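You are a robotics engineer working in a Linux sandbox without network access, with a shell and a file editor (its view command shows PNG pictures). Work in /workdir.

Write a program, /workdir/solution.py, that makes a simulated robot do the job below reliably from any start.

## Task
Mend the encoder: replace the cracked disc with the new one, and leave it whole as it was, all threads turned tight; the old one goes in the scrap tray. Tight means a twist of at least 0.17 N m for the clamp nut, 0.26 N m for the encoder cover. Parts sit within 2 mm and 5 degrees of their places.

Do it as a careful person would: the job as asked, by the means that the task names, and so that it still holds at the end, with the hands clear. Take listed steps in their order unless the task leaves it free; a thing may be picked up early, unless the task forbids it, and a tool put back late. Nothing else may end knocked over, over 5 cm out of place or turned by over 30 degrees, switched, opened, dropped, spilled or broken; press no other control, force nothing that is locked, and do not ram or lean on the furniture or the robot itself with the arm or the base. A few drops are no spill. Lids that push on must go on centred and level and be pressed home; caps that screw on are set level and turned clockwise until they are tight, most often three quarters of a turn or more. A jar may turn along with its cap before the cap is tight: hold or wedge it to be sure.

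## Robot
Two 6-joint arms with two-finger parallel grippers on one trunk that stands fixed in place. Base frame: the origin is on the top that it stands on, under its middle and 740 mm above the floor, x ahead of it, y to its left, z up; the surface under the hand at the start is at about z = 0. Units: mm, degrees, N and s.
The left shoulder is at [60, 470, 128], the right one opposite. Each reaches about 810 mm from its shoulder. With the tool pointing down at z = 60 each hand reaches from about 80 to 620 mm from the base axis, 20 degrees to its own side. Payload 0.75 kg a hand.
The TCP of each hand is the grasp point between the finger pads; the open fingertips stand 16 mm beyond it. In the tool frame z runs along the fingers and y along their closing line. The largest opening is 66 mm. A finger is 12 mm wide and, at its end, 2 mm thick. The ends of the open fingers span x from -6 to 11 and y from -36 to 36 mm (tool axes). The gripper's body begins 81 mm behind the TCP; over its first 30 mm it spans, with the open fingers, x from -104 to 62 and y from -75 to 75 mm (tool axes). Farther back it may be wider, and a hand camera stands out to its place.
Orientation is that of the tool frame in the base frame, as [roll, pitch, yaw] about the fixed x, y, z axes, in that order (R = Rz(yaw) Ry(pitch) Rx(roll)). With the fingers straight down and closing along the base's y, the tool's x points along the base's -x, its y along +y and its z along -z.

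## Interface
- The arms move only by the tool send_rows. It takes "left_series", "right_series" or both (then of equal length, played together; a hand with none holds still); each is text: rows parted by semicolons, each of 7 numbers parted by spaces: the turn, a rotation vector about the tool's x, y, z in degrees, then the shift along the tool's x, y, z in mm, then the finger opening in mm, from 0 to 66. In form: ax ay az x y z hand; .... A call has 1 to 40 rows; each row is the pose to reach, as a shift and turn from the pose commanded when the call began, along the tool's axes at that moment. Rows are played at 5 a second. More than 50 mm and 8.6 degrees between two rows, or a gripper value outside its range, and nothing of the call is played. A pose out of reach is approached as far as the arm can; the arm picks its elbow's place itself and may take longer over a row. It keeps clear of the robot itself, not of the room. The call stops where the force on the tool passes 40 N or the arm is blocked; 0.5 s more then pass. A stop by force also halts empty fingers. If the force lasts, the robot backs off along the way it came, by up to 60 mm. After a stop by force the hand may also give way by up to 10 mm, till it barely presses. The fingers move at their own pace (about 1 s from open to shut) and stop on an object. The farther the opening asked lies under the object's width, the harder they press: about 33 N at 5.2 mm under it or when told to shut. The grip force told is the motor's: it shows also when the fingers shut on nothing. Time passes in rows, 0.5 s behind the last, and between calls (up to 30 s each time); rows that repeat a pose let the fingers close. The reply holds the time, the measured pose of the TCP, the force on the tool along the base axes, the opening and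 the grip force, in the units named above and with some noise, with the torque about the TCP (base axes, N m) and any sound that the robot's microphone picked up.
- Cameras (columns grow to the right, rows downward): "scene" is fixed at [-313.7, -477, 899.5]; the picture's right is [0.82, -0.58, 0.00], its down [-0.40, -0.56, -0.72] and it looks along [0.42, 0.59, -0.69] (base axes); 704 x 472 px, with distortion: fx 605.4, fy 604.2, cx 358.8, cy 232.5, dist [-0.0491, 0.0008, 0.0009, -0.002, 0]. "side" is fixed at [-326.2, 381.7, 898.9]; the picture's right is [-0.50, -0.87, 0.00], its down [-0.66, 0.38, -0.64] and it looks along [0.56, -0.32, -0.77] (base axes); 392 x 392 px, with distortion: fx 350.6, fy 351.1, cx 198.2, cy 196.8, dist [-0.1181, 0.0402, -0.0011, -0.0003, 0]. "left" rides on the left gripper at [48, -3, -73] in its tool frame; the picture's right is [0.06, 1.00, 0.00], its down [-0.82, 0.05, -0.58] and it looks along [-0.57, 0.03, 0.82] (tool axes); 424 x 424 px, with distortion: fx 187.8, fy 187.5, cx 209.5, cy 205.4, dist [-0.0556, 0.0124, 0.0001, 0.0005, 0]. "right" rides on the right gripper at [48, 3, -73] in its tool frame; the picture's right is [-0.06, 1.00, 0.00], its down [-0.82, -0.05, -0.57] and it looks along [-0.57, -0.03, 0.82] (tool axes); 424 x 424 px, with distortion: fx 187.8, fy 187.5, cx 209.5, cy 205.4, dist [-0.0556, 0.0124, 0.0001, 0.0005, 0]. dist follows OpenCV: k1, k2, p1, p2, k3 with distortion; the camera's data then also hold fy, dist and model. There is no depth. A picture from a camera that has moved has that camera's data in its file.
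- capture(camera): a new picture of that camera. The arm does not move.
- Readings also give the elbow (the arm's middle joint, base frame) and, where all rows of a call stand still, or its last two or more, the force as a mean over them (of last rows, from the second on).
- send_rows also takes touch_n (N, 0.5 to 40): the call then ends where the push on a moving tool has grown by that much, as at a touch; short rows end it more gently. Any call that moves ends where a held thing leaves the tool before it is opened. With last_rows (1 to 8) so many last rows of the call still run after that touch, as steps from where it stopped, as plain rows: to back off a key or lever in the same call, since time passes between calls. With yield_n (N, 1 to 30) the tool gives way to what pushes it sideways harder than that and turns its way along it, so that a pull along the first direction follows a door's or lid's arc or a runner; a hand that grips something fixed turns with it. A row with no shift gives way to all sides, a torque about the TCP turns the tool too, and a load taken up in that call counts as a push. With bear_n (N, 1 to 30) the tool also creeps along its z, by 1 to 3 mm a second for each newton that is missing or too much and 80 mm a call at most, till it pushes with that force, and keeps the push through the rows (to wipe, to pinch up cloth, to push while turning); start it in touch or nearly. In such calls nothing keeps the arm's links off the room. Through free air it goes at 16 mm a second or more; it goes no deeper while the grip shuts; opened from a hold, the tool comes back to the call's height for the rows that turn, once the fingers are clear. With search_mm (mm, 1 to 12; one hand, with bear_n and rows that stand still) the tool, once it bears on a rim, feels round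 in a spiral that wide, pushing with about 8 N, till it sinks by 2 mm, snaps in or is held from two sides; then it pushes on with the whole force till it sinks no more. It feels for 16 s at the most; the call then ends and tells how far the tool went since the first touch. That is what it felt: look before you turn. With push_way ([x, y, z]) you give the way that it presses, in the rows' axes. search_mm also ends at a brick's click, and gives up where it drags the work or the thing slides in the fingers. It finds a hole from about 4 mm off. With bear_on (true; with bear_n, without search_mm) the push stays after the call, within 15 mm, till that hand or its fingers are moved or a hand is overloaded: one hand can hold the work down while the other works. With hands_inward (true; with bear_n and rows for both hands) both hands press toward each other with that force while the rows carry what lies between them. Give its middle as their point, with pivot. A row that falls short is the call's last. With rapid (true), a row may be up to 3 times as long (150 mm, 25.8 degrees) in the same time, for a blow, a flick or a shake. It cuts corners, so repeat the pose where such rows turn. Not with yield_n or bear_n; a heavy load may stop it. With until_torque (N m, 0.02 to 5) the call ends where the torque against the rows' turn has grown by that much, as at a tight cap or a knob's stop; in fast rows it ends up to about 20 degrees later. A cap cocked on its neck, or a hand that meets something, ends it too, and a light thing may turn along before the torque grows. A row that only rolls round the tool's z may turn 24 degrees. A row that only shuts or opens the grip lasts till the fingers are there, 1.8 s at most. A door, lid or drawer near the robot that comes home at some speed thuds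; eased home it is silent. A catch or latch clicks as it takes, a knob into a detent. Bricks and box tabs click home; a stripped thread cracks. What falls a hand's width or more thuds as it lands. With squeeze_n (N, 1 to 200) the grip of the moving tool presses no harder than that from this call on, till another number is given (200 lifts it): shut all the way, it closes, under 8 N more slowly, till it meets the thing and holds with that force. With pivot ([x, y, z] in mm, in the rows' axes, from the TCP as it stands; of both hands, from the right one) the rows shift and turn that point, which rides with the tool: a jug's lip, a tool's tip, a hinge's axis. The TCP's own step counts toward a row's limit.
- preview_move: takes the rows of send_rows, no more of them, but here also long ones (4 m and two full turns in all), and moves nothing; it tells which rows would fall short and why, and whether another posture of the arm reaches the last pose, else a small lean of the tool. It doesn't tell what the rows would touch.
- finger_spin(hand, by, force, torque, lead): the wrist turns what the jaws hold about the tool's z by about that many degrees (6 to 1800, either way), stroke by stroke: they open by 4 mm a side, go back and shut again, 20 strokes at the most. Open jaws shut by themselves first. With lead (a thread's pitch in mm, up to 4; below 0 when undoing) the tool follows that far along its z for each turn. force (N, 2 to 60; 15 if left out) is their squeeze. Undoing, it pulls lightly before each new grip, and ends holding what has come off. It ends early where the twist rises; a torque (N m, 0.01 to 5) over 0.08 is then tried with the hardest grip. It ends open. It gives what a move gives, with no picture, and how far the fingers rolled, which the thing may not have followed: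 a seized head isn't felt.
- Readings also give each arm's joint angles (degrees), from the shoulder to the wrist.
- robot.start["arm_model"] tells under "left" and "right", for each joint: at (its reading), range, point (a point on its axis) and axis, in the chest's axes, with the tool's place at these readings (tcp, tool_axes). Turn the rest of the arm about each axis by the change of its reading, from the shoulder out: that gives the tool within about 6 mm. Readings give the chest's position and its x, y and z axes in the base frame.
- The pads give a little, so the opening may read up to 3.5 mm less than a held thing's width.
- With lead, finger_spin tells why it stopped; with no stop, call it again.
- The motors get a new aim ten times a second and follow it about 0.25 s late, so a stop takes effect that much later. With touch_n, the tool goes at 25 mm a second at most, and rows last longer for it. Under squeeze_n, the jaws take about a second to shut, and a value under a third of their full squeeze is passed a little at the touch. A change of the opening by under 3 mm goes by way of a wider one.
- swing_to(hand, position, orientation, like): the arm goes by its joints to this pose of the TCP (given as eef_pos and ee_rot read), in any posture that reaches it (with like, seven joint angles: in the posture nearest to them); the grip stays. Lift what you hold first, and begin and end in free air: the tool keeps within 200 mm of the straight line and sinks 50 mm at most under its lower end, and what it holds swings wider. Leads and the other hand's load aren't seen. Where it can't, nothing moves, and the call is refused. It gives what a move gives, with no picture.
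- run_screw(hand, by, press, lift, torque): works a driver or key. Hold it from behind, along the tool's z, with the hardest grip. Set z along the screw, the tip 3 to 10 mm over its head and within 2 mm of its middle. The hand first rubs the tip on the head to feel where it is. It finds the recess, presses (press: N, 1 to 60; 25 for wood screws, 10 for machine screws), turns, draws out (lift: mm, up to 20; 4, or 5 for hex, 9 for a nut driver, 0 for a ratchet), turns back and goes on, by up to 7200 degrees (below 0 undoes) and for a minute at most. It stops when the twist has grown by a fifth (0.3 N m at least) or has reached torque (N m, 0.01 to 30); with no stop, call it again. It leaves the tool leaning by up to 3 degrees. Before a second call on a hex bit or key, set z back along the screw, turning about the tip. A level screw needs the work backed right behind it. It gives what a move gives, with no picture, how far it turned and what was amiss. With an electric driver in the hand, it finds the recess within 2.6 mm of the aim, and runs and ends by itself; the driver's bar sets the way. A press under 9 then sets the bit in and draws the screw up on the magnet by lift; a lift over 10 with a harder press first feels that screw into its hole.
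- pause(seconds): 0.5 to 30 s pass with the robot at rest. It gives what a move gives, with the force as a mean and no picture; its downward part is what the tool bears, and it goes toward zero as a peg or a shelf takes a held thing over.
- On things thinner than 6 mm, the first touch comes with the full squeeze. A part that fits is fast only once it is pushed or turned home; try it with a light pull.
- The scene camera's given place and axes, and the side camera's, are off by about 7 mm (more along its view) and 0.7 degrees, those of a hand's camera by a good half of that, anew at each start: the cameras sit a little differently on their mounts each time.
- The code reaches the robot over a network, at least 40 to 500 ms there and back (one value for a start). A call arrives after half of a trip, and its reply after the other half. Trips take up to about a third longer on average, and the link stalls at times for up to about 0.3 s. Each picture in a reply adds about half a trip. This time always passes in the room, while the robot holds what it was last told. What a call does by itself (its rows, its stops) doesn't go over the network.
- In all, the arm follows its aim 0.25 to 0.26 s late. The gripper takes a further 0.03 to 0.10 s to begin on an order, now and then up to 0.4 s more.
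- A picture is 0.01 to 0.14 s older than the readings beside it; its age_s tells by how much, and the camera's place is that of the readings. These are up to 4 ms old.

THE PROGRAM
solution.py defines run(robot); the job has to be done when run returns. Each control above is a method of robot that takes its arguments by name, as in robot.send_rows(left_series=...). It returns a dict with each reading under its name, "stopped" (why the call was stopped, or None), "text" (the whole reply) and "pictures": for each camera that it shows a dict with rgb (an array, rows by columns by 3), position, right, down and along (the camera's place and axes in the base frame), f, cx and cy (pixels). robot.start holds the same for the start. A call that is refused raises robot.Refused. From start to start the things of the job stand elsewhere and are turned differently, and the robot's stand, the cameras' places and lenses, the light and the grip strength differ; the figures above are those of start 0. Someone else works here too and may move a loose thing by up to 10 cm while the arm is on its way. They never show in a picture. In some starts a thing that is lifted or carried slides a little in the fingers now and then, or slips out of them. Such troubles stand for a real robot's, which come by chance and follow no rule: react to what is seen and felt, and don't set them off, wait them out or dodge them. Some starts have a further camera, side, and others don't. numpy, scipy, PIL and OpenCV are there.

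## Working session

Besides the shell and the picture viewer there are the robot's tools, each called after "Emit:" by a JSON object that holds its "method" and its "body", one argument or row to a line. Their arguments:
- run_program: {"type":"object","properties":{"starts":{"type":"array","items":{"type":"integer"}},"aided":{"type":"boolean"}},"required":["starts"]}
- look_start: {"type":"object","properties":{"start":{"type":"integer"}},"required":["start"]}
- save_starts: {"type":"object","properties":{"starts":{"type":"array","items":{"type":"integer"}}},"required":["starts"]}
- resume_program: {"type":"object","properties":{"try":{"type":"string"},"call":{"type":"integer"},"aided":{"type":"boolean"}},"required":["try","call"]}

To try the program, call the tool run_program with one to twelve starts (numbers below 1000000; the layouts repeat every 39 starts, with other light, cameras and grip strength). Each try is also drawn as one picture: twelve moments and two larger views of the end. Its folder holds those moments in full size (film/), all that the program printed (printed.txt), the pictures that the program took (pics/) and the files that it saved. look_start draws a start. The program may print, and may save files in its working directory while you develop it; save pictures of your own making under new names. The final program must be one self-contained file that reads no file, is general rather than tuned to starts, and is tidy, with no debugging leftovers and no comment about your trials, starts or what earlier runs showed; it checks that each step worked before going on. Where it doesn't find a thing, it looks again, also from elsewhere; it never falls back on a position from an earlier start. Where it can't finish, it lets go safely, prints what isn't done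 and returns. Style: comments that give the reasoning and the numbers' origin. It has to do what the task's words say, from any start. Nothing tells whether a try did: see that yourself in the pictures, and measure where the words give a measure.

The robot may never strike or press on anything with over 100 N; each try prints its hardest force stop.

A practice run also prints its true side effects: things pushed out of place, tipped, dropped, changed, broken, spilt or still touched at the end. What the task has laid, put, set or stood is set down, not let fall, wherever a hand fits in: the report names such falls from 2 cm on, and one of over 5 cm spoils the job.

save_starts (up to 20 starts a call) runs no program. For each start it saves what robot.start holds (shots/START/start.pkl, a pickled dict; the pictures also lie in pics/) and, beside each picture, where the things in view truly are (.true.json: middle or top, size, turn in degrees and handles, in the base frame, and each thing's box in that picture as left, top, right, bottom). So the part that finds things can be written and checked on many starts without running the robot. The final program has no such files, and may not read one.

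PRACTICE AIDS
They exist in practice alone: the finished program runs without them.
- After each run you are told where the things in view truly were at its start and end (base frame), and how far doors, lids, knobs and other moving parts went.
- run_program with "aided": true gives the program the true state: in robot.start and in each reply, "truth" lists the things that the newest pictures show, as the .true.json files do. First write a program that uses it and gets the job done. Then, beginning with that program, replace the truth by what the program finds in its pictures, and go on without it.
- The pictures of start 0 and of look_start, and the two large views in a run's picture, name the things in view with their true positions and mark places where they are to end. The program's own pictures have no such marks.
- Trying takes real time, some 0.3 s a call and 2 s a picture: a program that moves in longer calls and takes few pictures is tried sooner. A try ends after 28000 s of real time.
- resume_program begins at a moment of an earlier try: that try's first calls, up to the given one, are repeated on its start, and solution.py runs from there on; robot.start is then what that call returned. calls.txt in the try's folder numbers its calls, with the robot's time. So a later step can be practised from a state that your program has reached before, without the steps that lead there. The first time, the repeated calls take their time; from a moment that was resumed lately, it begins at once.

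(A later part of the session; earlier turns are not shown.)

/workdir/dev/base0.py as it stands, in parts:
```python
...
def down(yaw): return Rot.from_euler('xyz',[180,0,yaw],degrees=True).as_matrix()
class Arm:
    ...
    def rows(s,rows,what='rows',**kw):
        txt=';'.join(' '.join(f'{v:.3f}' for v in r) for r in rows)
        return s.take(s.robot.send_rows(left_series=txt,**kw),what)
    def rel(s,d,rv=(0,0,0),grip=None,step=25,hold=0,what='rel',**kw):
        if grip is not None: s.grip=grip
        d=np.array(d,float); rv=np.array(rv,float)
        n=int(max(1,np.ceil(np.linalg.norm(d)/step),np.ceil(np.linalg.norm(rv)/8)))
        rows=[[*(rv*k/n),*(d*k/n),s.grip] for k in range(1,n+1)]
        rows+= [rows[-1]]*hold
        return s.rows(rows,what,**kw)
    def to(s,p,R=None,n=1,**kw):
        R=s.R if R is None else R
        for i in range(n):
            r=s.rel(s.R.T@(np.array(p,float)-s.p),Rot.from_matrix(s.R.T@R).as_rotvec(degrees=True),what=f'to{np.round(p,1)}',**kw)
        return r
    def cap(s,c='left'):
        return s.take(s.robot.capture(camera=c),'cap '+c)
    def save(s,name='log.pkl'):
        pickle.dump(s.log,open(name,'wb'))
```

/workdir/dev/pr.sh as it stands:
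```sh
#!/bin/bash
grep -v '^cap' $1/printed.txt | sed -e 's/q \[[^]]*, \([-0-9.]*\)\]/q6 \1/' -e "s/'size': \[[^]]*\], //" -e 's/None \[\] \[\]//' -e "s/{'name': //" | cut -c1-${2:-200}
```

```bash
cd /workdir; dev/pr.sh runs/013_start0 170 | grep -v "^rel.*w 6[12]" | grep -v '^back' | tail -n +11
```

```text
to[226.5 252.  175. ] t 724.6 [224.1, 255.6, 166.2] [-179.8, -1.3, 110.2] F [-0.4, -0.2, -4.3] M [0.03, -0.03, 0.0] w 47.1 33.0 q6 -17.1 
to[177.5 139.5 175. ] t 726.5 [177.3, 140.9, 179.7] [179.7, 0.5, 109.7] F [-1.3, 4.3, -3.2] M [0.0, 0.0, -0.05] w 47.1 32.9 q6 0.3 
to[177.5 139.5 160. ] t 729.6 [177.6, 136.0, 165.5] [-179.2, -0.3, -129.9] F [1.8, -0.9, 1.6] M [0.06, 0.03, -0.06] w 47.1 32.6 q6 120.7 
to[177.5 139.5 160. ] t 730.6 [176.0, 139.2, 159.6] [-179.9, -0.1, -129.8] F [0.5, -0.7, 0.1] M [-0.08, -0.01, -0.02] w 47.1 32.6 q6 120.8 
to[177.5 139.5 160. ] t 731.7 [176.0, 139.8, 158.4] [180.0, 0.0, -129.8] F [-0.5, 0.5, -1.0] M [0.07, -0.01, 0.01] w 47.1 32.9 q6 120.8 
    'encoder cover', 'centre': [173.0, 140.0, 141.0], 'yaw': -65.0, 'tilt': 2, 'foot_top_z': [111.0, 171.0]}
rel t 733.9 [176.9, 139.5, 145.3] [180.0, 0.0, -130.0] F [-1.3, -1.0, 0.5] M [0.07, -0.02, 0.03] w 47.1 32.0 q6 120.5 
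    'encoder cover', 'centre': [174.0, 140.0, 128.0], 'yaw': -65.0, 'tilt': 2, 'foot_top_z': [98.0, 158.0]}
rel t 736.2 [177.5, 138.5, 131.5] [180.0, 0.0, -130.0] F [-0.2, -0.8, 0.7] M [0.06, -0.01, 0.01] w 47.1 32.4 q6 120.5 
    'encoder cover', 'centre': [175.0, 139.0, 114.0], 'yaw': -65.0, 'tilt': 2, 'foot_top_z': [84.0, 144.0]}
rel t 738.4 [177.2, 139.0, 115.8] [180.0, 0.0, -129.9] F [-1.3, -1.4, 0.2] M [0.05, 0.0, 0.02] w 47.1 33.5 q6 120.5 
    'encoder cover', 'centre': [175.0, 139.0, 98.0], 'yaw': -65.0, 'tilt': 2, 'foot_top_z': [68.0, 128.0]}
rel t 741.1 [177.3, 139.7, 104.3] [179.9, -0.1, -129.9] F [-1.0, 1.8, -3.1] M [-0.42, -0.48, 0.08] w 47.1 32.8 q6 120.4 stopped in row 5 (left hand): the force on the too
    'encoder cover', 'centre': [175.0, 140.0, 87.0], 'yaw': -65.0, 'tilt': 0, 'foot_top_z': [59.0, 115.0]}
rel t 742.7 [177.3, 139.7, 104.3] [179.9, -0.1, -129.9] F [-1.2, -0.9, 5.0] M [-0.08, -0.26, 0.06] w 47.1 33.0 q6 120.4 
turn t 745.9 [177.6, 139.8, 102.0] [-180.0, 0.2, -9.0] F [-1.3, -0.7, 1.3] M [0.48, 0.03, 0.1] w 47.1 32.3 q6 -118.9 
    'encoder cover', 'centre': [175.0, 140.0, 86.0], 'yaw': 56.0, 'tilt': 0, 'foot_top_z': [58.0, 114.0]}
rel t 753.0 [178.0, 140.5, 100.9] [179.7, 0.1, -130.3] F [-0.6, 1.8, -0.1] M [-0.23, -0.25, -0.09] w 47.1 33.1 q6 119.9 
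turn t 758.2 [176.9, 139.9, 99.8] [-179.9, 0.4, -9.7] F [-2.0, -1.6, 3.9] M [0.57, 0.1, 0.14] w 47.1 33.0 q6 -119.5 
    'encoder cover', 'centre': [175.0, 140.0, 85.0], 'yaw': 179.0, 'tilt': 0, 'foot_top_z': [57.0, 113.0]}
rel t 765.4 [178.0, 140.7, 99.4] [179.7, 0.3, -129.9] F [0.3, 1.4, 0.1] M [-0.1, -0.12, -0.02] w 47.1 32.4 q6 120.4 
turn t 769.0 [176.6, 139.6, 97.8] [-179.4, 0.4, -9.1] F [-0.3, -2.7, 2.6] M [0.5, 0.02, 0.1] w 47.1 33.0 q6 -118.6 
    'encoder cover', 'centre': [175.0, 140.0, 84.0], 'yaw': -60.0, 'tilt': 0, 'foot_top_z': [56.0, 112.0]}
rel t 776.3 [177.1, 139.2, 98.5] [179.7, -0.2, -130.2] F [-0.5, -4.3, 4.1] M [0.19, 0.18, -0.09] w 47.1 33.2 q6 119.9 
turn t 780.3 [178.2, 139.6, 97.2] [-179.6, 0.2, -9.0] F [-1.1, -1.6, 2.7] M [0.67, -0.02, 0.12] w 47.1 32.4 q6 -118.7 
    'encoder cover', 'centre': [175.0, 140.0, 83.0], 'yaw': 179.0, 'tilt': 0, 'foot_top_z': [55.0, 111.0]}
rel t 787.7 [177.8, 140.2, 97.9] [179.4, 0.1, -130.1] F [-1.0, 1.9, 4.5] M [0.03, 0.06, 0.03] w 47.1 33.2 q6 120.0 
turn t 791.7 [177.1, 140.0, 96.7] [-179.8, 0.4, -9.2] F [-2.2, -2.0, 7.4] M [0.67, -0.05, 0.11] w 47.1 32.4 q6 -119.0 
    'encoder cover', 'centre': [175.0, 140.0, 83.0], 'yaw': 48.0, 'tilt': 0, 'foot_top_z': [55.0, 111.0]}
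rel t 799.0 [177.8, 140.3, 97.4] [179.6, 0.0, -130.2] F [0.7, -1.1, 6.5] M [0.04, 0.09, -0.07] w 47.1 33.6 q6 119.9 
turn t 803.4 [177.6, 139.9, 96.3] [-179.7, 0.0, 22.0] F [-0.5, 2.7, 2.2] M [-0.44, -0.12, -0.45] w 47.1 32.3 q6 -87.6 stopped in row 12 (left hand): the torque grew by th
    'encoder cover', 'centre': [175.0, 140.0, 82.0], 'yaw': -56.0, 'tilt': 0, 'foot_top_z': [54.0, 110.0]}
step t 805.4 [177.7, 140.0, 96.3] [-179.6, 0.4, 21.4] F [-0.8, -0.2, 0.0] M [-0.02, -0.23, 0.46] w 47.1 32.5 q6 -88.7 
    'encoder cover', 'centre': [175.0, 140.0, 82.0], 'yaw': -57.0, 'tilt': 0, 'foot_top_z': [54.0, 110.0]}
step t 807.5 [177.7, 140.0, 96.3] [-179.7, 0.4, 18.9] F [-0.2, 0.2, 0.4] M [0.2, 0.03, 0.57] w 47.1 32.7 q6 -91.2 
step t 809.1 [177.8, 140.0, 96.3] [-179.7, 0.4, 15.7] F [-2.1, 1.4, -0.1] M [0.08, 0.0, 0.56] w 47.1 32.0 q6 -94.3 
step t 810.7 [177.8, 140.0, 96.2] [-179.7, 0.5, 12.9] F [-0.6, 1.4, -0.2] M [0.32, 0.04, 0.54] w 47.1 32.1 q6 -97.2 
    'encoder cover', 'centre': [175.0, 140.0, 82.0], 'yaw': -66.0, 'tilt': 0, 'foot_top_z': [54.0, 110.0]}
step t 812.7 [178.0, 140.0, 96.3] [-179.7, 0.5, 10.4] F [-0.4, -0.5, 1.0] M [0.06, -0.02, 0.81] w 47.1 32.5 q6 -99.8 
step t 814.3 [178.9, 140.2, 96.4] [-179.7, 0.5, 7.8] F [-0.5, -0.6, 0.4] M [0.43, 0.0, 0.94] w 47.1 32.7 q6 -102.5 
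step t 815.9 [180.4, 140.3, 96.2] [-179.8, 0.3, 4.2] F [0.5, -0.1, -2.3] M [0.33, 0.0, 0.69] w 47.1 32.0 q6 -106.1 
    'encoder cover', 'centre': [175.0, 140.0, 82.0], 'yaw': -66.0, 'tilt': 0, 'foot_top_z': [54.0, 110.0]}
step t 818.0 [181.2, 140.3, 96.3] [-179.8, 0.1, 1.9] F [0.6, -0.3, -0.7] M [0.41, 0.01, 0.82] w 46.8 31.7 q6 -108.4 
step t 819.6 [182.7, 140.2, 96.4] [-179.9, 0.1, -1.3] F [1.4, -2.3, -1.7] M [0.52, 0.02, 0.84] w 46.8 31.1 q6 -111.8 
step t 821.2 [183.8, 139.6, 96.5] [-180.0, -0.1, -4.7] F [2.8, -1.3, -4.0] M [0.24, -0.13, 0.47] w 46.5 29.9 q6 -115.1 
    'encoder cover', 'centre': [175.0, 140.0, 82.0], 'yaw': -66.0, 'tilt': 0, 'foot_top_z': [54.0, 110.0]}
step t 823.2 [185.2, 139.4, 96.5] [179.9, -0.2, -7.6] F [4.6, -5.6, -2.5] M [0.49, -0.1, 0.64] w 45.9 28.6 q6 -118.2 
step t 824.8 [186.1, 138.8, 96.6] [179.8, -0.4, -10.4] F [4.6, -5.0, -4.4] M [0.46, -0.16, 0.54] w 45.6 27.3 q6 -121.0 
step t 826.5 [187.1, 138.3, 96.6] [179.8, -0.7, -13.5] F [4.2, -1.2, -0.5] M [-0.21, -0.26, 0.59] w 44.7 31.9 q6 -124.0 
    'encoder cover', 'centre': [175.0, 140.0, 82.0], 'yaw': -66.0, 'tilt': 0, 'foot_top_z': [54.0, 110.0]}
step t 828.5 [188.2, 137.5, 96.5] [179.7, -0.8, -16.6] F [6.2, -7.3, -1.0] M [0.43, -0.24, 0.54] w 44.1 29.3 q6 -127.3 
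step t 830.1 [189.0, 136.8, 96.7] [179.5, -1.0, -19.3] F [7.2, -10.3, -0.9] M [0.75, -0.23, 0.61] w 43.5 28.0 q6 -130.0 
step t 832.2 [189.9, 135.7, 96.7] [179.3, -1.2, -22.3] F [9.3, -12.4, -1.3] M [0.65, -0.33, 0.73] w 42.9 33.1 q6 -133.1 
    'encoder cover', 'centre': [175.0, 140.0, 82.0], 'yaw': -66.0, 'tilt': 0, 'foot_top_z': [54.0, 110.0]}
step t 834.3 [190.5, 134.6, 96.8] [179.2, -1.4, -25.2] F [9.5, -12.9, -3.7] M [0.37, -0.21, 0.64] w 42.3 30.3 q6 -136.1 
step t 836.0 [191.0, 133.3, 97.2] [179.0, -1.7, -28.3] F [10.1, -15.8, -4.3] M [0.61, -0.21, 0.65] w 41.7 27.7 q6 -139.2 
step t 837.7 [191.1, 132.3, 97.4] [178.8, -1.8, -31.6] F [10.0, -18.6, -4.2] M [0.76, -0.23, 0.51] w 41.4 26.7 q6 -142.7 
    'encoder cover', 'centre': [175.0, 140.0, 82.0], 'yaw': -66.0, 'tilt': 0, 'foot_top_z': [54.0, 110.0]}
step t 839.7 [191.2, 131.3, 97.8] [178.7, -2.0, -33.9] F [10.6, -17.8, -2.7] M [0.37, -0.22, 0.67] w 40.8 31.6 q6 -145.1 
step t 841.3 [191.4, 130.3, 98.0] [178.7, -2.2, -37.0] F [11.4, -21.6, -3.9] M [0.58, -0.13, 0.72] w 40.2 30.0 q6 -148.1 
step t 842.9 [191.7, 129.0, 98.7] [178.8, -2.6, -40.0] F [12.5, -22.5, -5.2] M [0.59, -0.17, 0.66] w 39.3 27.3 q6 -150.9 
    'encoder cover', 'centre': [175.0, 140.0, 82.0], 'yaw': -66.0, 'tilt': 0, 'foot_top_z': [54.0, 110.0]}
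step t 845.0 [191.7, 128.9, 98.8] [178.8, -2.7, -39.6] F [13.3, -18.6, -2.9] M [-0.08, -0.11, -0.33] w 39.3 27.4 q6 -150.5 
    'encoder cover', 'centre': [175.0, 140.0, 82.0], 'yaw': -66.0, 'tilt': 0, 'foot_top_z': [54.0, 110.0]}
step t 847.0 [192.4, 129.2, 98.9] [178.9, -2.7, -36.7] F [12.6, -15.9, -4.2] M [-0.3, -0.14, -0.34] w 38.7 31.9 q6 -147.4 
step t 848.6 [193.9, 129.8, 99.0] [179.0, -2.8, -33.6] F [14.2, -16.2, -2.7] M [-0.41, 0.0, -0.36] w 38.4 30.1 q6 -144.3 
step t 850.2 [194.3, 130.6, 98.8] [178.9, -2.6, -30.8] F [12.2, -14.4, -0.6] M [-0.28, -0.12, -0.43] w 38.4 30.6 q6 -141.6 
    'encoder cover', 'centre': [175.0, 140.0, 82.0], 'yaw': -61.0, 'tilt': 0, 'foot_top_z': [54.0, 110.0]}
step t 852.3 [194.9, 131.6, 98.7] [179.0, -2.4, -27.5] F [13.2, -13.3, 0.0] M [-0.23, 0.05, -0.36] w 38.4 30.3 q6 -138.4 
step t 853.9 [195.7, 132.5, 98.8] [179.1, -2.5, -24.2] F [14.5, -14.5, 0.3] M [-0.22, 0.09, -0.34] w 37.8 28.8 q6 -135.1 
step t 855.5 [196.1, 133.3, 98.7] [179.1, -2.3, -21.3] F [15.5, -13.7, 0.1] M [-0.21, 0.04, -0.34] w 37.5 27.7 q6 -132.3 
    'encoder cover', 'centre': [175.0, 140.0, 82.0], 'yaw': -53.0, 'tilt': 0, 'foot_top_z': [54.0, 110.0]}
step t 857.5 [196.7, 134.6, 98.7] [179.2, -2.1, -17.9] F [14.6, -10.9, -0.4] M [-0.36, 0.03, -0.24] w 37.5 27.8 q6 -129.0 
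step t 859.1 [196.9, 135.5, 98.7] [179.3, -1.9, -14.9] F [13.1, -10.2, -0.4] M [-0.37, -0.01, -0.2] w 37.5 27.5 q6 -126.1 
step t 860.7 [197.0, 136.8, 98.6] [179.3, -1.9, -11.5] F [14.7, -11.3, -0.8] M [-0.26, 0.15, -0.12] w 37.5 27.8 q6 -122.6 
    'encoder cover', 'centre': [175.0, 140.0, 82.0], 'yaw': -44.0, 'tilt': 0, 'foot_top_z': [54.0, 110.0]}
```

```bash
cd /workdir; cat > dev/e10.py <<'E'
def run(robot):
    a=Arm(robot)
    rng=np.random.default_rng(1)
    try:
        c=np.array(a.truth['encoder cover']['centre'])
        R=down(110)
        a.to(a.p+[-20,0,40])
        a.to([c[0],c[1]+140,290],R,n=1); a.cap()
        a.to([c[0],c[1],220],R,n=1); a.cap()
        a.to([c[0],c[1],150],R,n=2); a.cap()
        for w in (40,22,66):
            a.rel([0,0,0],grip=w,hold=1); a.cap()
        for yaw in (190,260,190,110,30,-40,30,110):
            dy=(yaw-Rot.from_matrix(a.R).as_euler('xyz',degrees=True)[2]+180)%360-180
            n=int(np.ceil(abs(dy)/20))
            a.rows([[0,0,-dy*k/n,0,0,0,66] for k in range(1,n+1)],'roll'); a.cap()
        a.to([c[0],c[1],175],R,n=1)
        for k in range(40):
            s=[1.5,3,6,12][k%4]
            d=rng.normal(size=3)*s*.6; rv=rng.normal(size=3)*s*.15
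            if k%8==7: d=a.R.T@(np.array([c[0],c[1],175])-a.p); rv=Rot.from_matrix(a.R.T@R).as_rotvec(degrees=True)
            a.rel(d,rv,what='rnd '+json.dumps([*rv,*d]))
            if k%8==3: a.cap()
        for p,yaw in (([c[0]-90,c[1]+110,130],140),([c[0]-110,c[1]+190,130],140),([c[0],c[1]+200,130],90),([c[0]+50,c[1]+110,130],70)):
            a.to([p[0],p[1],150],down(yaw),n=1)
            a.to([p[0],p[1],90],down(yaw),n=1); a.cap()
            a.to([p[0],p[1],150],down(yaw),n=1)
        a.cap('scene'); a.cap('side')
    finally:
        a.save()
E
cat dev/base0.py dev/e10.py > solution.py
```

```text
(no output)
```

Emit:
{"method": "run_program", "body": {
  "starts": [0,1,2,5,8,10,17,19],
  "aided": true
}}

```text
start 0: the program ran to its end; ended at 98 s after 94 calls; force stops 0; side effects: none; picture: runs/014_start0/film.png
truly, at the start (base frame, mm): new disc middle [169.0, 338.0, 8.0], turned -102.0 degrees; encoder cover middle [175.0, 140.0, 82.0], turned -90.0 degrees; encoder scrap top [215.0, -90.0, 4.0], turned -90.0 degrees; leaflet middle [388.0, 174.0, 133.0], turned -88.0 degrees; disc carrier middle [102.0, 316.0, 11.0], turned -82.0 degrees; card tray left back ear middle [234.0, -558.0, 2.0], turned to 0.0 degrees (shut 90.0, open 0.0); card tray left inner wall middle [145.0, -488.0, 2.0], turned to 0.0 degrees (shut 90.0, open 0.0); card tray left wall top middle [145.0, -520.0, 2.0], turned to 0.0 degrees (shut 90.0, open 0.0); leaflet middle [474.0, -680.0, 133.0], turned -90.0 degrees; card tray left outer wall middle [145.0, -552.0, 2.0], turned to 0.0 degrees (shut 90.0, open 0.0); card tray back wall middle [236.0, -680.0, 2.0], turned to 0.0 degrees (shut 90.0, open 0.0); card tray middle [145.0, -680.0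, 2.0], turned -90.0 degrees; blue impeller middle [50.0, -320.0, 23.0], turned -79.0 degrees; red impeller middle [320.0, -770.0, 23.0], turned -90.0 degrees
truly, at the end (base frame, mm): new disc middle [169.0, 338.0, 8.0], turned -102.0 degrees; encoder cover middle [175.0, 140.0, 82.0], turned -90.0 degrees; encoder scrap top [215.0, -90.0, 4.0], turned -90.0 degrees; leaflet middle [388.0, 174.0, 133.0], turned -88.0 degrees; disc carrier middle [102.0, 316.0, 11.0], turned -82.0 degrees; card tray left back ear middle [234.0, -558.0, 2.0], turned to 0.0 degrees (shut 90.0, open 0.0); card tray left inner wall middle [145.0, -488.0, 2.0], turned to 0.0 degrees (shut 90.0, open 0.0); card tray left wall top middle [145.0, -520.0, 2.0], turned to 0.0 degrees (shut 90.0, open 0.0); leaflet middle [474.0, -680.0, 133.0], turned -90.0 degrees; scrap tray middle [215.0, -90.0, 12.0], turned -90.0 degrees; card tray left outer wall middle [145.0, -552.0, 2.0], turned to 0.0 degrees (shut 90.0, open 0.0); card tray back wall middle [236.0, -680.0, 2.0], turned to 0.0 degrees (shut 90.0, open 0.0); card tray middle [145.0, -680.0, 2.0], turned -90.0 degrees; blue impeller middle [50.0, -320.0, 23.0], turned -79.0 degrees; red impeller middle [320.0, -770.0, 23.0], turned -90.0 degrees
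truly, parts that move: card tray left back ear turns from 90 (shut) to 0 (open) degrees: 0 at the start, 0 to 0 on the way, 0 at the end; card tray left inner wall turns from 90 (shut) to 0 (open) degrees: 0 at the start, 0 to 0 on the way, 0 at the end; card tray left wall top turns from 90 (shut) to 0 (open) degrees: 0 at the start, 0 to 0 on the way, 0 at the end; card tray left outer wall turns from 90 (shut) to 0 (open) degrees: 0 at the start, 0 to 0 on the way, 0 at the end; card tray back wall turns from 90 (shut) to 0 (open) degrees: 0 at the start, 0 to 0 on the way, 0 at the end
q [83.6, -23.4, 0.0, 127.9, -0.2, 75.2, 43.1] None [] []
to[ 85. 250.  90.] t 80.2 [85.0, 250.9, 93.3] [-179.9, 0.5, 139.9] F [0.7, -0.9, 2.5] M [0.04, 0.0, -0.06] w 66.0 0.0 q [83.7, -20.2, 0.0, 137.4, -0.2, 62.4, 43.7] None [] []
cap left t None None None F None M None w None None q None None ['taken'] ['left']
to[ 85. 250. 150.] t 82.0 [85.1, 254.4, 142.4] [179.1, -0.9, 139.8] F [-1.1, 0.1, -2.7] M [0.0, -0.08, 0.09] w 66.0 0.0 q [83.4, -23.8, 0.0, 130.1, 0.0, 75.0, 43.2] None [] []
to[ 65. 330. 150.] t 83.7 [68.2, 323.1, 153.6] [-179.2, 0.7, 140.6] F [1.5, -1.6, 2.0] M [-0.06, 0.05, -0.06] w 66.0 0.0 q [86.8, -41.4, 0.0, 138.9, 0.0, 81.5, 47.3] None [] []
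to[ 65. 330.  90.] t 85.1 [64.8, 331.4, 93.3] [-179.5, 0.5, 140.1] F [1.4, 0.0, 2.2] M [0.03, 0.02, -0.05] w 66.0 0.0 q [88.0, -39.6, 0.0, 149.9, 0.0, 69.0, 48.1] None [] []
cap left t None None None F None M None w None None q None None ['taken'] ['left']
to[ 65. 330. 150.] t 86.9 [63.9, 331.7, 142.3] [179.1, -0.9, 139.8] F [-1.3, 0.0, -2.0] M [-0.01, -0.04, 0.02] w 66.0 0.0 q [88.3, -41.2, 0.0, 141.0, 0.0, 81.5, 48.0] None [] []
to[175. 340. 150.] t 89.2 [171.0, 342.0, 150.4] [-179.5, 0.2, 89.9] F [-3.2, 1.5, -1.5] M [0.02, -0.02, 0.05] w 66.0 0.0 q [48.6, -35.2, 0.0, 136.2, 0.4, 79.2, -41.6] None [] []
to[175. 340.  90.] t 90.6 [177.4, 334.9, 95.7] [179.8, 0.9, 89.9] F [-1.1, -0.8, 1.7] M [0.01, 0.06, 0.06] w 66.0 0.0 q [48.5, -29.9, 0.0, 143.9, 0.5, 65.2, -41.9] None [] []
cap left t None None None F None M None w None None q None None ['taken'] ['left']
to[175. 340. 150.] t 92.4 [173.3, 343.2, 144.4] [-179.4, -0.9, 89.9] F [0.0, -0.7, -3.1] M [-0.01, 0.01, -0.02] w 66.0 0.1 q [48.4, -34.1, 0.0, 136.8, -0.2, 78.5, -41.6] None [] []
to[225. 250. 150.] t 94.2 [225.3, 252.6, 152.2] [179.9, -0.2, 70.9] F [-2.2, 3.4, -1.4] M [0.02, -0.07, 0.05] w 66.0 0.1 q [52.9, -14.2, 0.0, 119.9, -0.3, 74.3, -56.2] None [] []
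to[225. 250.  90.] t 95.6 [227.8, 244.9, 95.5] [179.3, 0.2, 70.0] F [0.5, -0.2, 1.0] M [0.0, 0.0, 0.07] w 66.0 0.1 q [53.5, -8.9, 0.0, 126.4, -0.2, 61.9, -56.4] None [] []
cap left t None None None F None M None w None None q None None ['taken'] ['left']
to[225. 250. 150.] t 97.5 [221.6, 251.6, 140.6] [-179.1, -0.6, 69.6] F [0.3, -0.3, -2.4] M [0.01, 0.03, 0.06] w 66.0 0.0 q [53.5, -13.0, 0.0, 121.2, 0.0, 72.9, -56.9] None [] []
cap scene t None None None F None M None w None None q None None ['taken'] ['scene']
cap side t None None None F None M None w None None q None None ['taken'] ['side']

start 1: the program ran to its end; ended at 89 s after 94 calls; force stops 0; side effects: none; picture: runs/014_start1/film.png
truly, at the start (base frame, mm): new disc middle [222.0, 56.0, 13.0], turned -78.0 degrees; encoder cover middle [175.0, 140.0, 82.0], turned -90.0 degrees; encoder scrap top [215.0, -90.0, 4.0], turned -90.0 degrees; leaflet middle [439.0, 228.0, 133.0], turned -98.0 degrees; disc carrier middle [145.0, 340.0, 11.0], turned -90.0 degrees; card tray left back ear middle [234.0, -558.0, 2.0], turned to 0.0 degrees (shut 90.0, open 0.0); card tray left inner wall middle [145.0, -488.0, 2.0], turned to 0.0 degrees (shut 90.0, open 0.0); leaflet middle [474.0, -680.0, 133.0], turned -90.0 degrees; card tray left wall top middle [145.0, -520.0, 2.0], turned to 0.0 degrees (shut 90.0, open 0.0); card tray left outer wall middle [145.0, -552.0, 2.0], turned to 0.0 degrees (shut 90.0, open 0.0); card tray back wall middle [236.0, -680.0, 2.0], turned to 0.0 degrees (shut 90.0, open 0.0); card tray middle [145.0, -680.0, 2.0], turned -90.0 degrees; blue impeller middle [50.0, -320.0, 23.0], turned -79.0 degrees; red impeller middle [320.0, -770.0, 23.0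], turned -90.0 degrees; scrap tray middle [215.0, -90.0, 12.0], turned -90.0 degrees
truly, at the end (base frame, mm): new disc middle [222.0, 56.0, 13.0], turned -78.0 degrees; encoder cover middle [175.0, 140.0, 82.0], turned -90.0 degrees; encoder scrap top [215.0, -90.0, 4.0], turned -90.0 degrees; disc carrier middle [145.0, 340.0, 11.0], turned -90.0 degrees; leaflet middle [439.0, 228.0, 133.0], turned -98.0 degrees; card tray left back ear middle [234.0, -558.0, 2.0], turned to 0.0 degrees (shut 90.0, open 0.0); card tray left inner wall middle [145.0, -488.0, 2.0], turned to 0.0 degrees (shut 90.0, open 0.0); leaflet middle [474.0, -680.0, 133.0], turned -90.0 degrees; card tray left wall top middle [145.0, -520.0, 2.0], turned to 0.0 degrees (shut 90.0, open 0.0); card tray left outer wall middle [145.0, -552.0, 2.0], turned to 0.0 degrees (shut 90.0, open 0.0); scrap tray middle [215.0, -90.0, 12.0], turned -90.0 degrees; card tray back wall middle [236.0, -680.0, 2.0], turned to 0.0 degrees (shut 90.0, open 0.0); card tray middle [145.0, -680.0, 2.0], turned -90.0 degrees; blue impeller middle [50.0, -320.0, 23.0], turned -79.0 degrees; red impeller middle [320.0, -770.0, 23.0], turned -90.0 degrees
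truly, parts that move: card tray left back ear turns from 90 (shut) to 0 (open) degrees: 0 at the start, 0 to 0 on the way, 0 at the end; card tray left inner wall turns from 90 (shut) to 0 (open) degrees: 0 at the start, 0 to 0 on the way, 0 at the end; card tray left wall top turns from 90 (shut) to 0 (open) degrees: 0 at the start, 0 to 0 on the way, 0 at the end; card tray left outer wall turns from 90 (shut) to 0 (open) degrees: 0 at the start, 0 to 0 on the way, 0 at the end; card tray back wall turns from 90 (shut) to 0 (open) degrees: 0 at the start, 0 to 0 on the way, 0 at the end
2.7, -23.0, 0.0, 127.9, -0.3, 75.5, 41.5] None [] []
to[ 85. 250.  90.] t 72.7 [84.8, 252.0, 93.6] [-179.4, 0.6, 140.2] F [0.9, -1.0, 1.4] M [0.02, -0.05, -0.1] w 65.8 0.1 q [83.5, -20.8, 0.0, 137.8, 0.1, 62.2, 43.6] None [] []
cap left t None None None F None M None w None None q None None ['taken'] ['left']
to[ 85. 250. 150.] t 74.3 [83.7, 253.3, 141.6] [179.2, -1.0, 140.1] F [0.8, -0.5, -3.2] M [-0.04, 0.03, -0.03] w 65.8 0.0 q [83.7, -23.5, 0.0, 130.1, 0.1, 74.7, 43.7] None [] []
to[ 65. 330. 150.] t 75.8 [65.1, 325.4, 155.1] [-179.4, 0.8, 139.9] F [1.4, -3.1, 1.8] M [-0.06, 0.06, -0.05] w 65.8 0.1 q [88.2, -42.0, 0.0, 139.0, -0.2, 82.1, 48.2] None [] []
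to[ 65. 330.  90.] t 77.1 [64.0, 332.0, 90.7] [-179.6, 0.3, 140.1] F [-0.5, -0.7, 2.3] M [0.01, -0.06, 0.01] w 65.8 0.1 q [88.2, -39.3, 0.0, 150.3, 0.0, 68.5, 48.3] None [] []
cap left t None None None F None M None w None None q None None ['taken'] ['left']
to[ 65. 330. 150.] t 78.9 [63.5, 332.9, 142.6] [179.0, -0.9, 140.0] F [-0.9, -0.2, -2.0] M [-0.01, 0.03, 0.06] w 65.8 0.1 q [88.4, -41.4, 0.0, 141.1, 0.1, 81.7, 48.3] None [] []
to[175. 340. 150.] t 81.0 [171.9, 338.5, 151.2] [-179.3, 0.4, 90.1] F [-2.6, 1.0, -2.3] M [0.06, -0.01, 0.06] w 65.8 0.1 q [48.7, -34.5, 0.0, 135.7, 0.8, 79.0, -41.4] None [] []
to[175. 340.  90.] t 82.4 [178.2, 335.6, 96.7] [179.4, 1.0, 89.8] F [-1.2, -0.7, 2.1] M [0.02, 0.08, 0.04] w 65.8 0.0 q [48.4, -30.2, 0.0, 144.0, 0.2, 65.1, -41.9] None [] []
cap left t None None None F None M None w None None q None None ['taken'] ['left']
to[175. 340. 150.] t 84.0 [173.2, 342.8, 142.3] [-179.0, -0.9, 89.7] F [-0.8, 0.2, -3.6] M [-0.07, -0.06, -0.04] w 65.8 0.0 q [48.2, -33.8, 0.0, 137.0, 0.1, 78.1, -42.2] None [] []
to[225. 250. 150.] t 85.7 [226.9, 252.2, 154.0] [179.7, -0.4, 71.0] F [-2.2, 2.9, -1.6] M [0.04, 0.09, 0.05] w 65.8 0.1 q [53.0, -14.0, 0.0, 119.4, -0.5, 74.6, -56.0] None [] []
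to[225. 250.  90.] t 87.0 [229.0, 246.2, 94.6] [178.9, 0.5, 70.1] F [0.4, 0.2, 1.3] M [0.07, -0.01, 0.03] w 65.8 0.0 q [53.1, -9.2, 0.0, 126.9, -0.2, 61.2, -56.8] None [] []
cap left t None None None F None M None w None None q None None ['taken'] ['left']
to[225. 250. 150.] t 88.7 [222.1, 252.2, 139.8] [-178.6, -0.6, 69.6] F [0.4, 0.2, -3.5] M [0.0, -0.07, 0.0] w 65.8 0.0 q [53.2, -12.7, 0.0, 121.0, 0.2, 73.2, -57.3] None [] []
cap scene t None None None F None M None w None None q None None ['taken'] ['scene']
cap side t None None None F None M None w None None q None None ['taken'] ['side']

start 2: the program ran to its end; ended at 82 s after 94 calls; force stops 0; side effects: none; picture: runs/014_start2/film.png
truly, at the start (base frame, mm): new disc middle [273.0, 198.0, 8.0], turned -74.0 degrees; encoder cover middle [175.0, 140.0, 82.0], turned -90.0 degrees; encoder scrap top [215.0, -90.0, 4.0], turned -90.0 degrees; card tray left back ear middle [234.0, -558.0, 2.0], turned to 0.0 degrees (shut 90.0, open 0.0); card tray left inner wall middle [145.0, -488.0, 2.0], turned to 0.0 degrees (shut 90.0, open 0.0); card tray left wall top middle [145.0, -520.0, 2.0], turned to 0.0 degrees (shut 90.0, open 0.0); leaflet middle [474.0, -680.0, 133.0], turned -90.0 degrees; card tray left outer wall middle [145.0, -552.0, 2.0], turned to 0.0 degrees (shut 90.0, open 0.0); disc carrier middle [145.0, 340.0, 11.0], turned -90.0 degrees; card tray back wall middle [236.0, -680.0, 2.0], turned to 0.0 degrees (shut 90.0, open 0.0); leaflet middle [438.0, 61.0, 133.0], turned -86.0 degrees; card tray middle [145.0, -680.0, 2.0], turned -90.0 degrees; blue impeller middle [50.0, -320.0, 23.0], turned -79.0 degrees; red impeller middle [320.0, -770.0, 23.0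], turned -90.0 degrees
truly, at the end (base frame, mm): new disc middle [273.0, 198.0, 8.0], turned -74.0 degrees; encoder cover middle [175.0, 140.0, 82.0], turned -90.0 degrees; encoder scrap top [215.0, -90.0, 4.0], turned -90.0 degrees; disc carrier middle [145.0, 340.0, 11.0], turned -90.0 degrees; leaflet middle [438.0, 61.0, 133.0], turned -86.0 degrees; card tray left back ear middle [234.0, -558.0, 2.0], turned to 0.0 degrees (shut 90.0, open 0.0); card tray left inner wall middle [145.0, -488.0, 2.0], turned to 0.0 degrees (shut 90.0, open 0.0); card tray left wall top middle [145.0, -520.0, 2.0], turned to 0.0 degrees (shut 90.0, open 0.0); leaflet middle [474.0, -680.0, 133.0], turned -90.0 degrees; card tray left outer wall middle [145.0, -552.0, 2.0], turned to 0.0 degrees (shut 90.0, open 0.0); scrap tray middle [215.0, -90.0, 12.0], turned -90.0 degrees; card tray back wall middle [236.0, -680.0, 2.0], turned to 0.0 degrees (shut 90.0, open 0.0); card tray middle [145.0, -680.0, 2.0], turned -90.0 degrees; blue impeller middle [50.0, -320.0, 23.0], turned -79.0 degrees; red impeller middle [320.0, -770.0, 23.0], turned -90.0 degrees
truly, parts that move: card tray left back ear turns from 90 (shut) to 0 (open) degrees: 0 at the start, 0 to 0 on the way, 0 at the end; card tray left inner wall turns from 90 (shut) to 0 (open) degrees: 0 at the start, 0 to 0 on the way, 0 at the end; card tray left wall top turns from 90 (shut) to 0 (open) degrees: 0 at the start, 0 to 0 on the way, 0 at the end; card tray left outer wall turns from 90 (shut) to 0 (open) degrees: 0 at the start, 0 to 0 on the way, 0 at the end; card tray back wall turns from 90 (shut) to 0 (open) degrees: 0 at the start, 0 to 0 on the way, 0 at the end
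2.6, -23.3, 0.0, 128.2, -0.4, 75.2, 42.7] None [] []
to[ 85. 250.  90.] t 66.7 [83.9, 250.0, 95.7] [-179.9, 0.6, 140.1] F [0.1, 0.8, 2.0] M [0.09, -0.03, -0.05] w 65.9 0.2 q [84.1, -20.4, 0.0, 137.0, -0.4, 62.9, 44.4] None [] []
cap left t None None None F None M None w None None q None None ['taken'] ['left']
to[ 85. 250. 150.] t 68.2 [83.6, 252.9, 140.9] [179.3, -0.9, 139.5] F [-0.3, -0.7, -3.4] M [-0.05, -0.03, 0.06] w 65.9 0.1 q [83.7, -23.5, 0.0, 130.2, 0.1, 74.4, 43.1] None [] []
to[ 65. 330. 150.] t 69.6 [65.8, 325.6, 152.8] [-178.9, 0.7, 140.3] F [1.4, -2.3, 1.8] M [-0.05, 0.02, -0.06] w 65.9 0.1 q [87.4, -42.2, 0.0, 139.5, 0.2, 81.5, 47.6] None [] []
to[ 65. 330.  90.] t 70.8 [65.1, 331.9, 92.5] [-179.8, 0.3, 140.4] F [0.4, 0.1, 1.7] M [-0.01, 0.04, 0.01] w 65.9 0.1 q [87.9, -39.2, 0.0, 149.9, 0.0, 69.0, 48.2] None [] []
cap left t None None None F None M None w None None q None None ['taken'] ['left']
to[ 65. 330. 150.] t 72.3 [64.9, 332.3, 143.9] [179.0, -0.8, 140.0] F [0.7, 0.3, -1.8] M [-0.03, 0.04, -0.01] w 65.9 0.0 q [88.0, -41.4, 0.0, 140.8, 0.0, 81.9, 48.0] None [] []
to[175. 340. 150.] t 74.3 [171.9, 340.3, 151.7] [-179.5, 0.6, 90.0] F [-2.0, 1.7, -2.3] M [0.05, 0.01, 0.04] w 65.9 0.1 q [48.4, -35.1, 0.0, 135.9, 0.7, 79.1, -41.8] None [] []
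to[175. 340.  90.] t 75.6 [178.0, 335.6, 94.5] [179.7, 0.6, 89.6] F [2.1, 1.0, 1.7] M [-0.03, 0.04, -0.01] w 65.9 0.0 q [48.5, -29.6, 0.0, 144.1, 0.2, 64.9, -42.0] None [] []
cap left t None None None F None M None w None None q None None ['taken'] ['left']
to[175. 340. 150.] t 77.0 [172.2, 342.3, 143.3] [-179.3, -0.6, 89.8] F [0.4, -0.7, -2.5] M [-0.05, 0.0, -0.02] w 65.9 0.2 q [48.5, -34.2, 0.0, 137.1, 0.1, 78.1, -41.7] None [] []
to[225. 250. 150.] t 78.7 [227.0, 251.0, 153.7] [179.7, -0.4, 70.7] F [-2.0, 3.0, -1.8] M [-0.01, 0.01, 0.04] w 65.9 0.0 q [53.1, -13.8, 0.0, 119.3, -0.5, 74.5, -56.2] None [] []
to[225. 250.  90.] t 80.1 [228.1, 246.4, 92.6] [179.2, 0.5, 70.1] F [0.0, 0.0, 2.4] M [0.01, -0.03, 0.05] w 65.9 0.1 q [53.1, -9.0, 0.0, 127.1, -0.1, 61.0, -56.9] None [] []
cap left t None None None F None M None w None None q None None ['taken'] ['left']
to[225. 250. 150.] t 81.6 [222.4, 253.0, 140.8] [-178.8, -0.5, 69.6] F [0.2, -1.5, -2.8] M [-0.03, -0.03, 0.06] w 65.9 0.0 q [53.1, -13.0, 0.0, 121.1, 0.2, 73.2, -57.4] None [] []
cap scene t None None None F None M None w None None q None None ['taken'] ['scene']
cap side t None None None F None M None w None None q None None ['taken'] ['side']

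start 5: the program ran to its end; ended at 78 s after 94 calls; force stops 0; side effects: none; picture: runs/014_start5/film.png
truly, at the start (base frame, mm): new disc middle [115.0, 226.0, 15.0], turned 73.0 degrees; encoder cover middle [175.0, 140.0, 82.0], turned -90.0 degrees; encoder scrap top [215.0, -90.0, 4.0], turned -90.0 degrees; leaflet middle [382.0, 221.0, 133.0], turned -83.0 degrees; card tray left back ear middle [234.0, -558.0, 2.0], turned to 0.0 degrees (shut 90.0, open 0.0); card tray left inner wall middle [145.0, -488.0, 2.0], turned to 0.0 degrees (shut 90.0, open 0.0); leaflet middle [474.0, -680.0, 133.0], turned -90.0 degrees; card tray left wall top middle [145.0, -520.0, 2.0], turned to 0.0 degrees (shut 90.0, open 0.0); card tray left outer wall middle [145.0, -552.0, 2.0], turned to 0.0 degrees (shut 90.0, open 0.0); card tray back wall middle [236.0, -680.0, 2.0], turned to 0.0 degrees (shut 90.0, open 0.0); card tray middle [145.0, -680.0, 2.0], turned -90.0 degrees; blue impeller middle [50.0, -320.0, 23.0], turned -79.0 degrees; disc carrier middle [56.0, 242.0, 11.0], turned -111.0 degrees; red impeller middle [320.0, -770.0, 23.0], turned -90.0 degrees
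truly, at the end (base frame, mm): new disc middle [115.0, 226.0, 15.0], turned 73.0 degrees; encoder cover middle [175.0, 140.0, 82.0], turned -90.0 degrees; encoder scrap top [215.0, -90.0, 4.0], turned -90.0 degrees; leaflet middle [382.0, 221.0, 133.0], turned -83.0 degrees; disc carrier middle [56.0, 242.0, 11.0], turned -111.0 degrees; card tray left back ear middle [234.0, -558.0, 2.0], turned to 0.0 degrees (shut 90.0, open 0.0); card tray left inner wall middle [145.0, -488.0, 2.0], turned to 0.0 degrees (shut 90.0, open 0.0); leaflet middle [474.0, -680.0, 133.0], turned -90.0 degrees; card tray left wall top middle [145.0, -520.0, 2.0], turned to 0.0 degrees (shut 90.0, open 0.0); card tray left outer wall middle [145.0, -552.0, 2.0], turned to 0.0 degrees (shut 90.0, open 0.0); scrap tray middle [215.0, -90.0, 12.0], turned -90.0 degrees; card tray back wall middle [236.0, -680.0, 2.0], turned to 0.0 degrees (shut 90.0, open 0.0); card tray middle [145.0, -680.0, 2.0], turned -90.0 degrees; blue impeller middle [50.0, -320.0, 23.0], turned -79.0 degrees; red impeller middle [320.0, -770.0, 23.0], turned -90.0 degrees
truly, parts that move: card tray left back ear turns from 90 (shut) to 0 (open) degrees: 0 at the start, 0 to 0 on the way, 0 at the end; card tray left inner wall turns from 90 (shut) to 0 (open) degrees: 0 at the start, 0 to 0 on the way, 0 at the end; card tray left wall top turns from 90 (shut) to 0 (open) degrees: 0 at the start, 0 to 0 on the way, 0 at the end; card tray left outer wall turns from 90 (shut) to 0 (open) degrees: 0 at the start, 0 to 0 on the way, 0 at the end; card tray back wall turns from 90 (shut) to 0 (open) degrees: 0 at the start, 0 to 0 on the way, 0 at the end
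, -23.4, 0.0, 128.2, -0.2, 74.8, 41.7] None [] []
to[ 85. 250.  90.] t 63.0 [85.3, 250.3, 92.0] [-179.8, 0.5, 140.2] F [1.7, -0.6, 3.0] M [0.01, 0.0, -0.04] w 65.5 0.0 q [83.6, -20.0, 0.0, 137.5, -0.2, 62.0, 43.8] None [] []
cap left t None None None F None M None w None None q None None ['taken'] ['left']
to[ 85. 250. 150.] t 64.3 [83.6, 256.1, 143.3] [179.3, -0.7, 139.8] F [-0.3, -0.2, -2.3] M [-0.04, -0.03, 0.04] w 65.5 0.1 q [83.8, -24.4, 0.0, 130.4, 0.0, 75.0, 43.6] None [] []
to[ 65. 330. 150.] t 65.8 [64.4, 324.8, 156.0] [-179.3, 0.7, 140.0] F [1.4, -1.9, 2.0] M [-0.07, 0.05, -0.05] w 65.5 0.1 q [88.3, -41.9, 0.0, 138.6, 0.0, 82.3, 48.2] None [] []
to[ 65. 330.  90.] t 67.0 [64.0, 331.1, 93.3] [-179.7, 0.4, 140.0] F [-1.3, -0.6, 1.5] M [0.07, 0.03, 0.07] w 65.5 0.0 q [88.3, -39.2, 0.0, 149.7, 0.0, 69.0, 48.2] None [] []
cap left t None None None F None M None w None None q None None ['taken'] ['left']
to[ 65. 330. 150.] t 68.3 [67.7, 332.2, 142.3] [179.3, -0.6, 140.1] F [-0.3, -0.2, -2.4] M [-0.04, 0.01, 0.05] w 65.5 0.0 q [86.9, -41.5, 0.0, 141.1, 0.0, 81.4, 46.9] None [] []
to[175. 340. 150.] t 70.3 [169.2, 341.9, 149.2] [-179.2, 0.0, 90.1] F [-1.6, 2.0, -2.2] M [0.07, 0.02, 0.06] w 65.5 0.1 q [48.9, -35.1, 0.0, 136.4, 0.6, 79.3, -41.1] None [] []
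to[175. 340.  90.] t 71.5 [177.9, 336.3, 95.5] [179.6, 0.9, 90.0] F [-0.4, -0.9, 1.4] M [0.01, 0.03, 0.05] w 65.5 0.1 q [48.3, -30.0, 0.0, 144.1, 0.3, 65.1, -41.9] None [] []
cap left t None None None F None M None w None None q None None ['taken'] ['left']
to[175. 340. 150.] t 72.9 [172.6, 342.2, 143.6] [-179.3, -1.2, 90.0] F [0.9, 1.0, -2.3] M [-0.05, -0.01, -0.02] w 65.5 0.2 q [48.9, -33.8, 0.0, 136.7, -0.3, 78.4, -41.0] None [] []
to[225. 250. 150.] t 74.7 [227.4, 251.0, 154.4] [179.6, 0.0, 70.4] F [-2.3, 1.8, -1.1] M [-0.01, -0.07, 0.05] w 65.5 0.0 q [52.8, -14.0, 0.0, 119.3, -0.3, 74.4, -56.8] None [] []
to[225. 250.  90.] t 75.9 [228.5, 245.4, 94.4] [179.4, 0.5, 69.7] F [-0.6, -0.5, 1.6] M [0.06, 0.01, 0.05] w 65.5 0.0 q [53.1, -8.9, 0.0, 126.6, 0.1, 61.5, -57.3] None [] []
cap left t None None None F None M None w None None q None None ['taken'] ['left']
to[225. 250. 150.] t 77.2 [223.1, 252.7, 141.2] [-179.0, -0.5, 69.7] F [0.9, 0.8, -2.5] M [-0.04, -0.03, -0.04] w 65.5 0.1 q [53.1, -13.0, 0.0, 121.0, 0.1, 73.1, -57.2] None [] []
cap scene t None None None F None M None w None None q None None ['taken'] ['scene']
cap side t None None None F None M None w None None q None None ['taken'] ['side']

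start 8: the program ran to its end; ended at 82 s after 94 calls; force stops 0; side effects: none; picture: runs/014_start8/film.png
truly, at the start (base frame, mm): new disc middle [59.0, 242.0, 8.0], turned -97.0 degrees; encoder cover middle [125.0, 140.0, 82.0], turned -90.0 degrees; encoder scrap top [165.0, -90.0, 4.0], turned -90.0 degrees; leaflet middle [299.0, 249.0, 133.0], turned -90.0 degrees; leaflet middle [424.0, -680.0, 133.0], turned -90.0 degrees; card tray left back ear middle [184.0, -558.0, 2.0], turned to 0.0 degrees (shut 90.0, open 0.0); card tray left outer wall middle [95.0, -552.0, 2.0], turned to 0.0 degrees (shut 90.0, open 0.0); card tray back wall middle [186.0, -680.0, 2.0], turned to 0.0 degrees (shut 90.0, open 0.0); disc carrier middle [95.0, 340.0, 11.0], turned -90.0 degrees; red impeller middle [270.0, -770.0, 23.0], turned -90.0 degrees; card tray middle [95.0, -680.0, 2.0], turned -90.0 degrees; card tray left front ear middle [6.0, -558.0, 2.0], turned to 0.0 degrees (shut 90.0, open 0.0)
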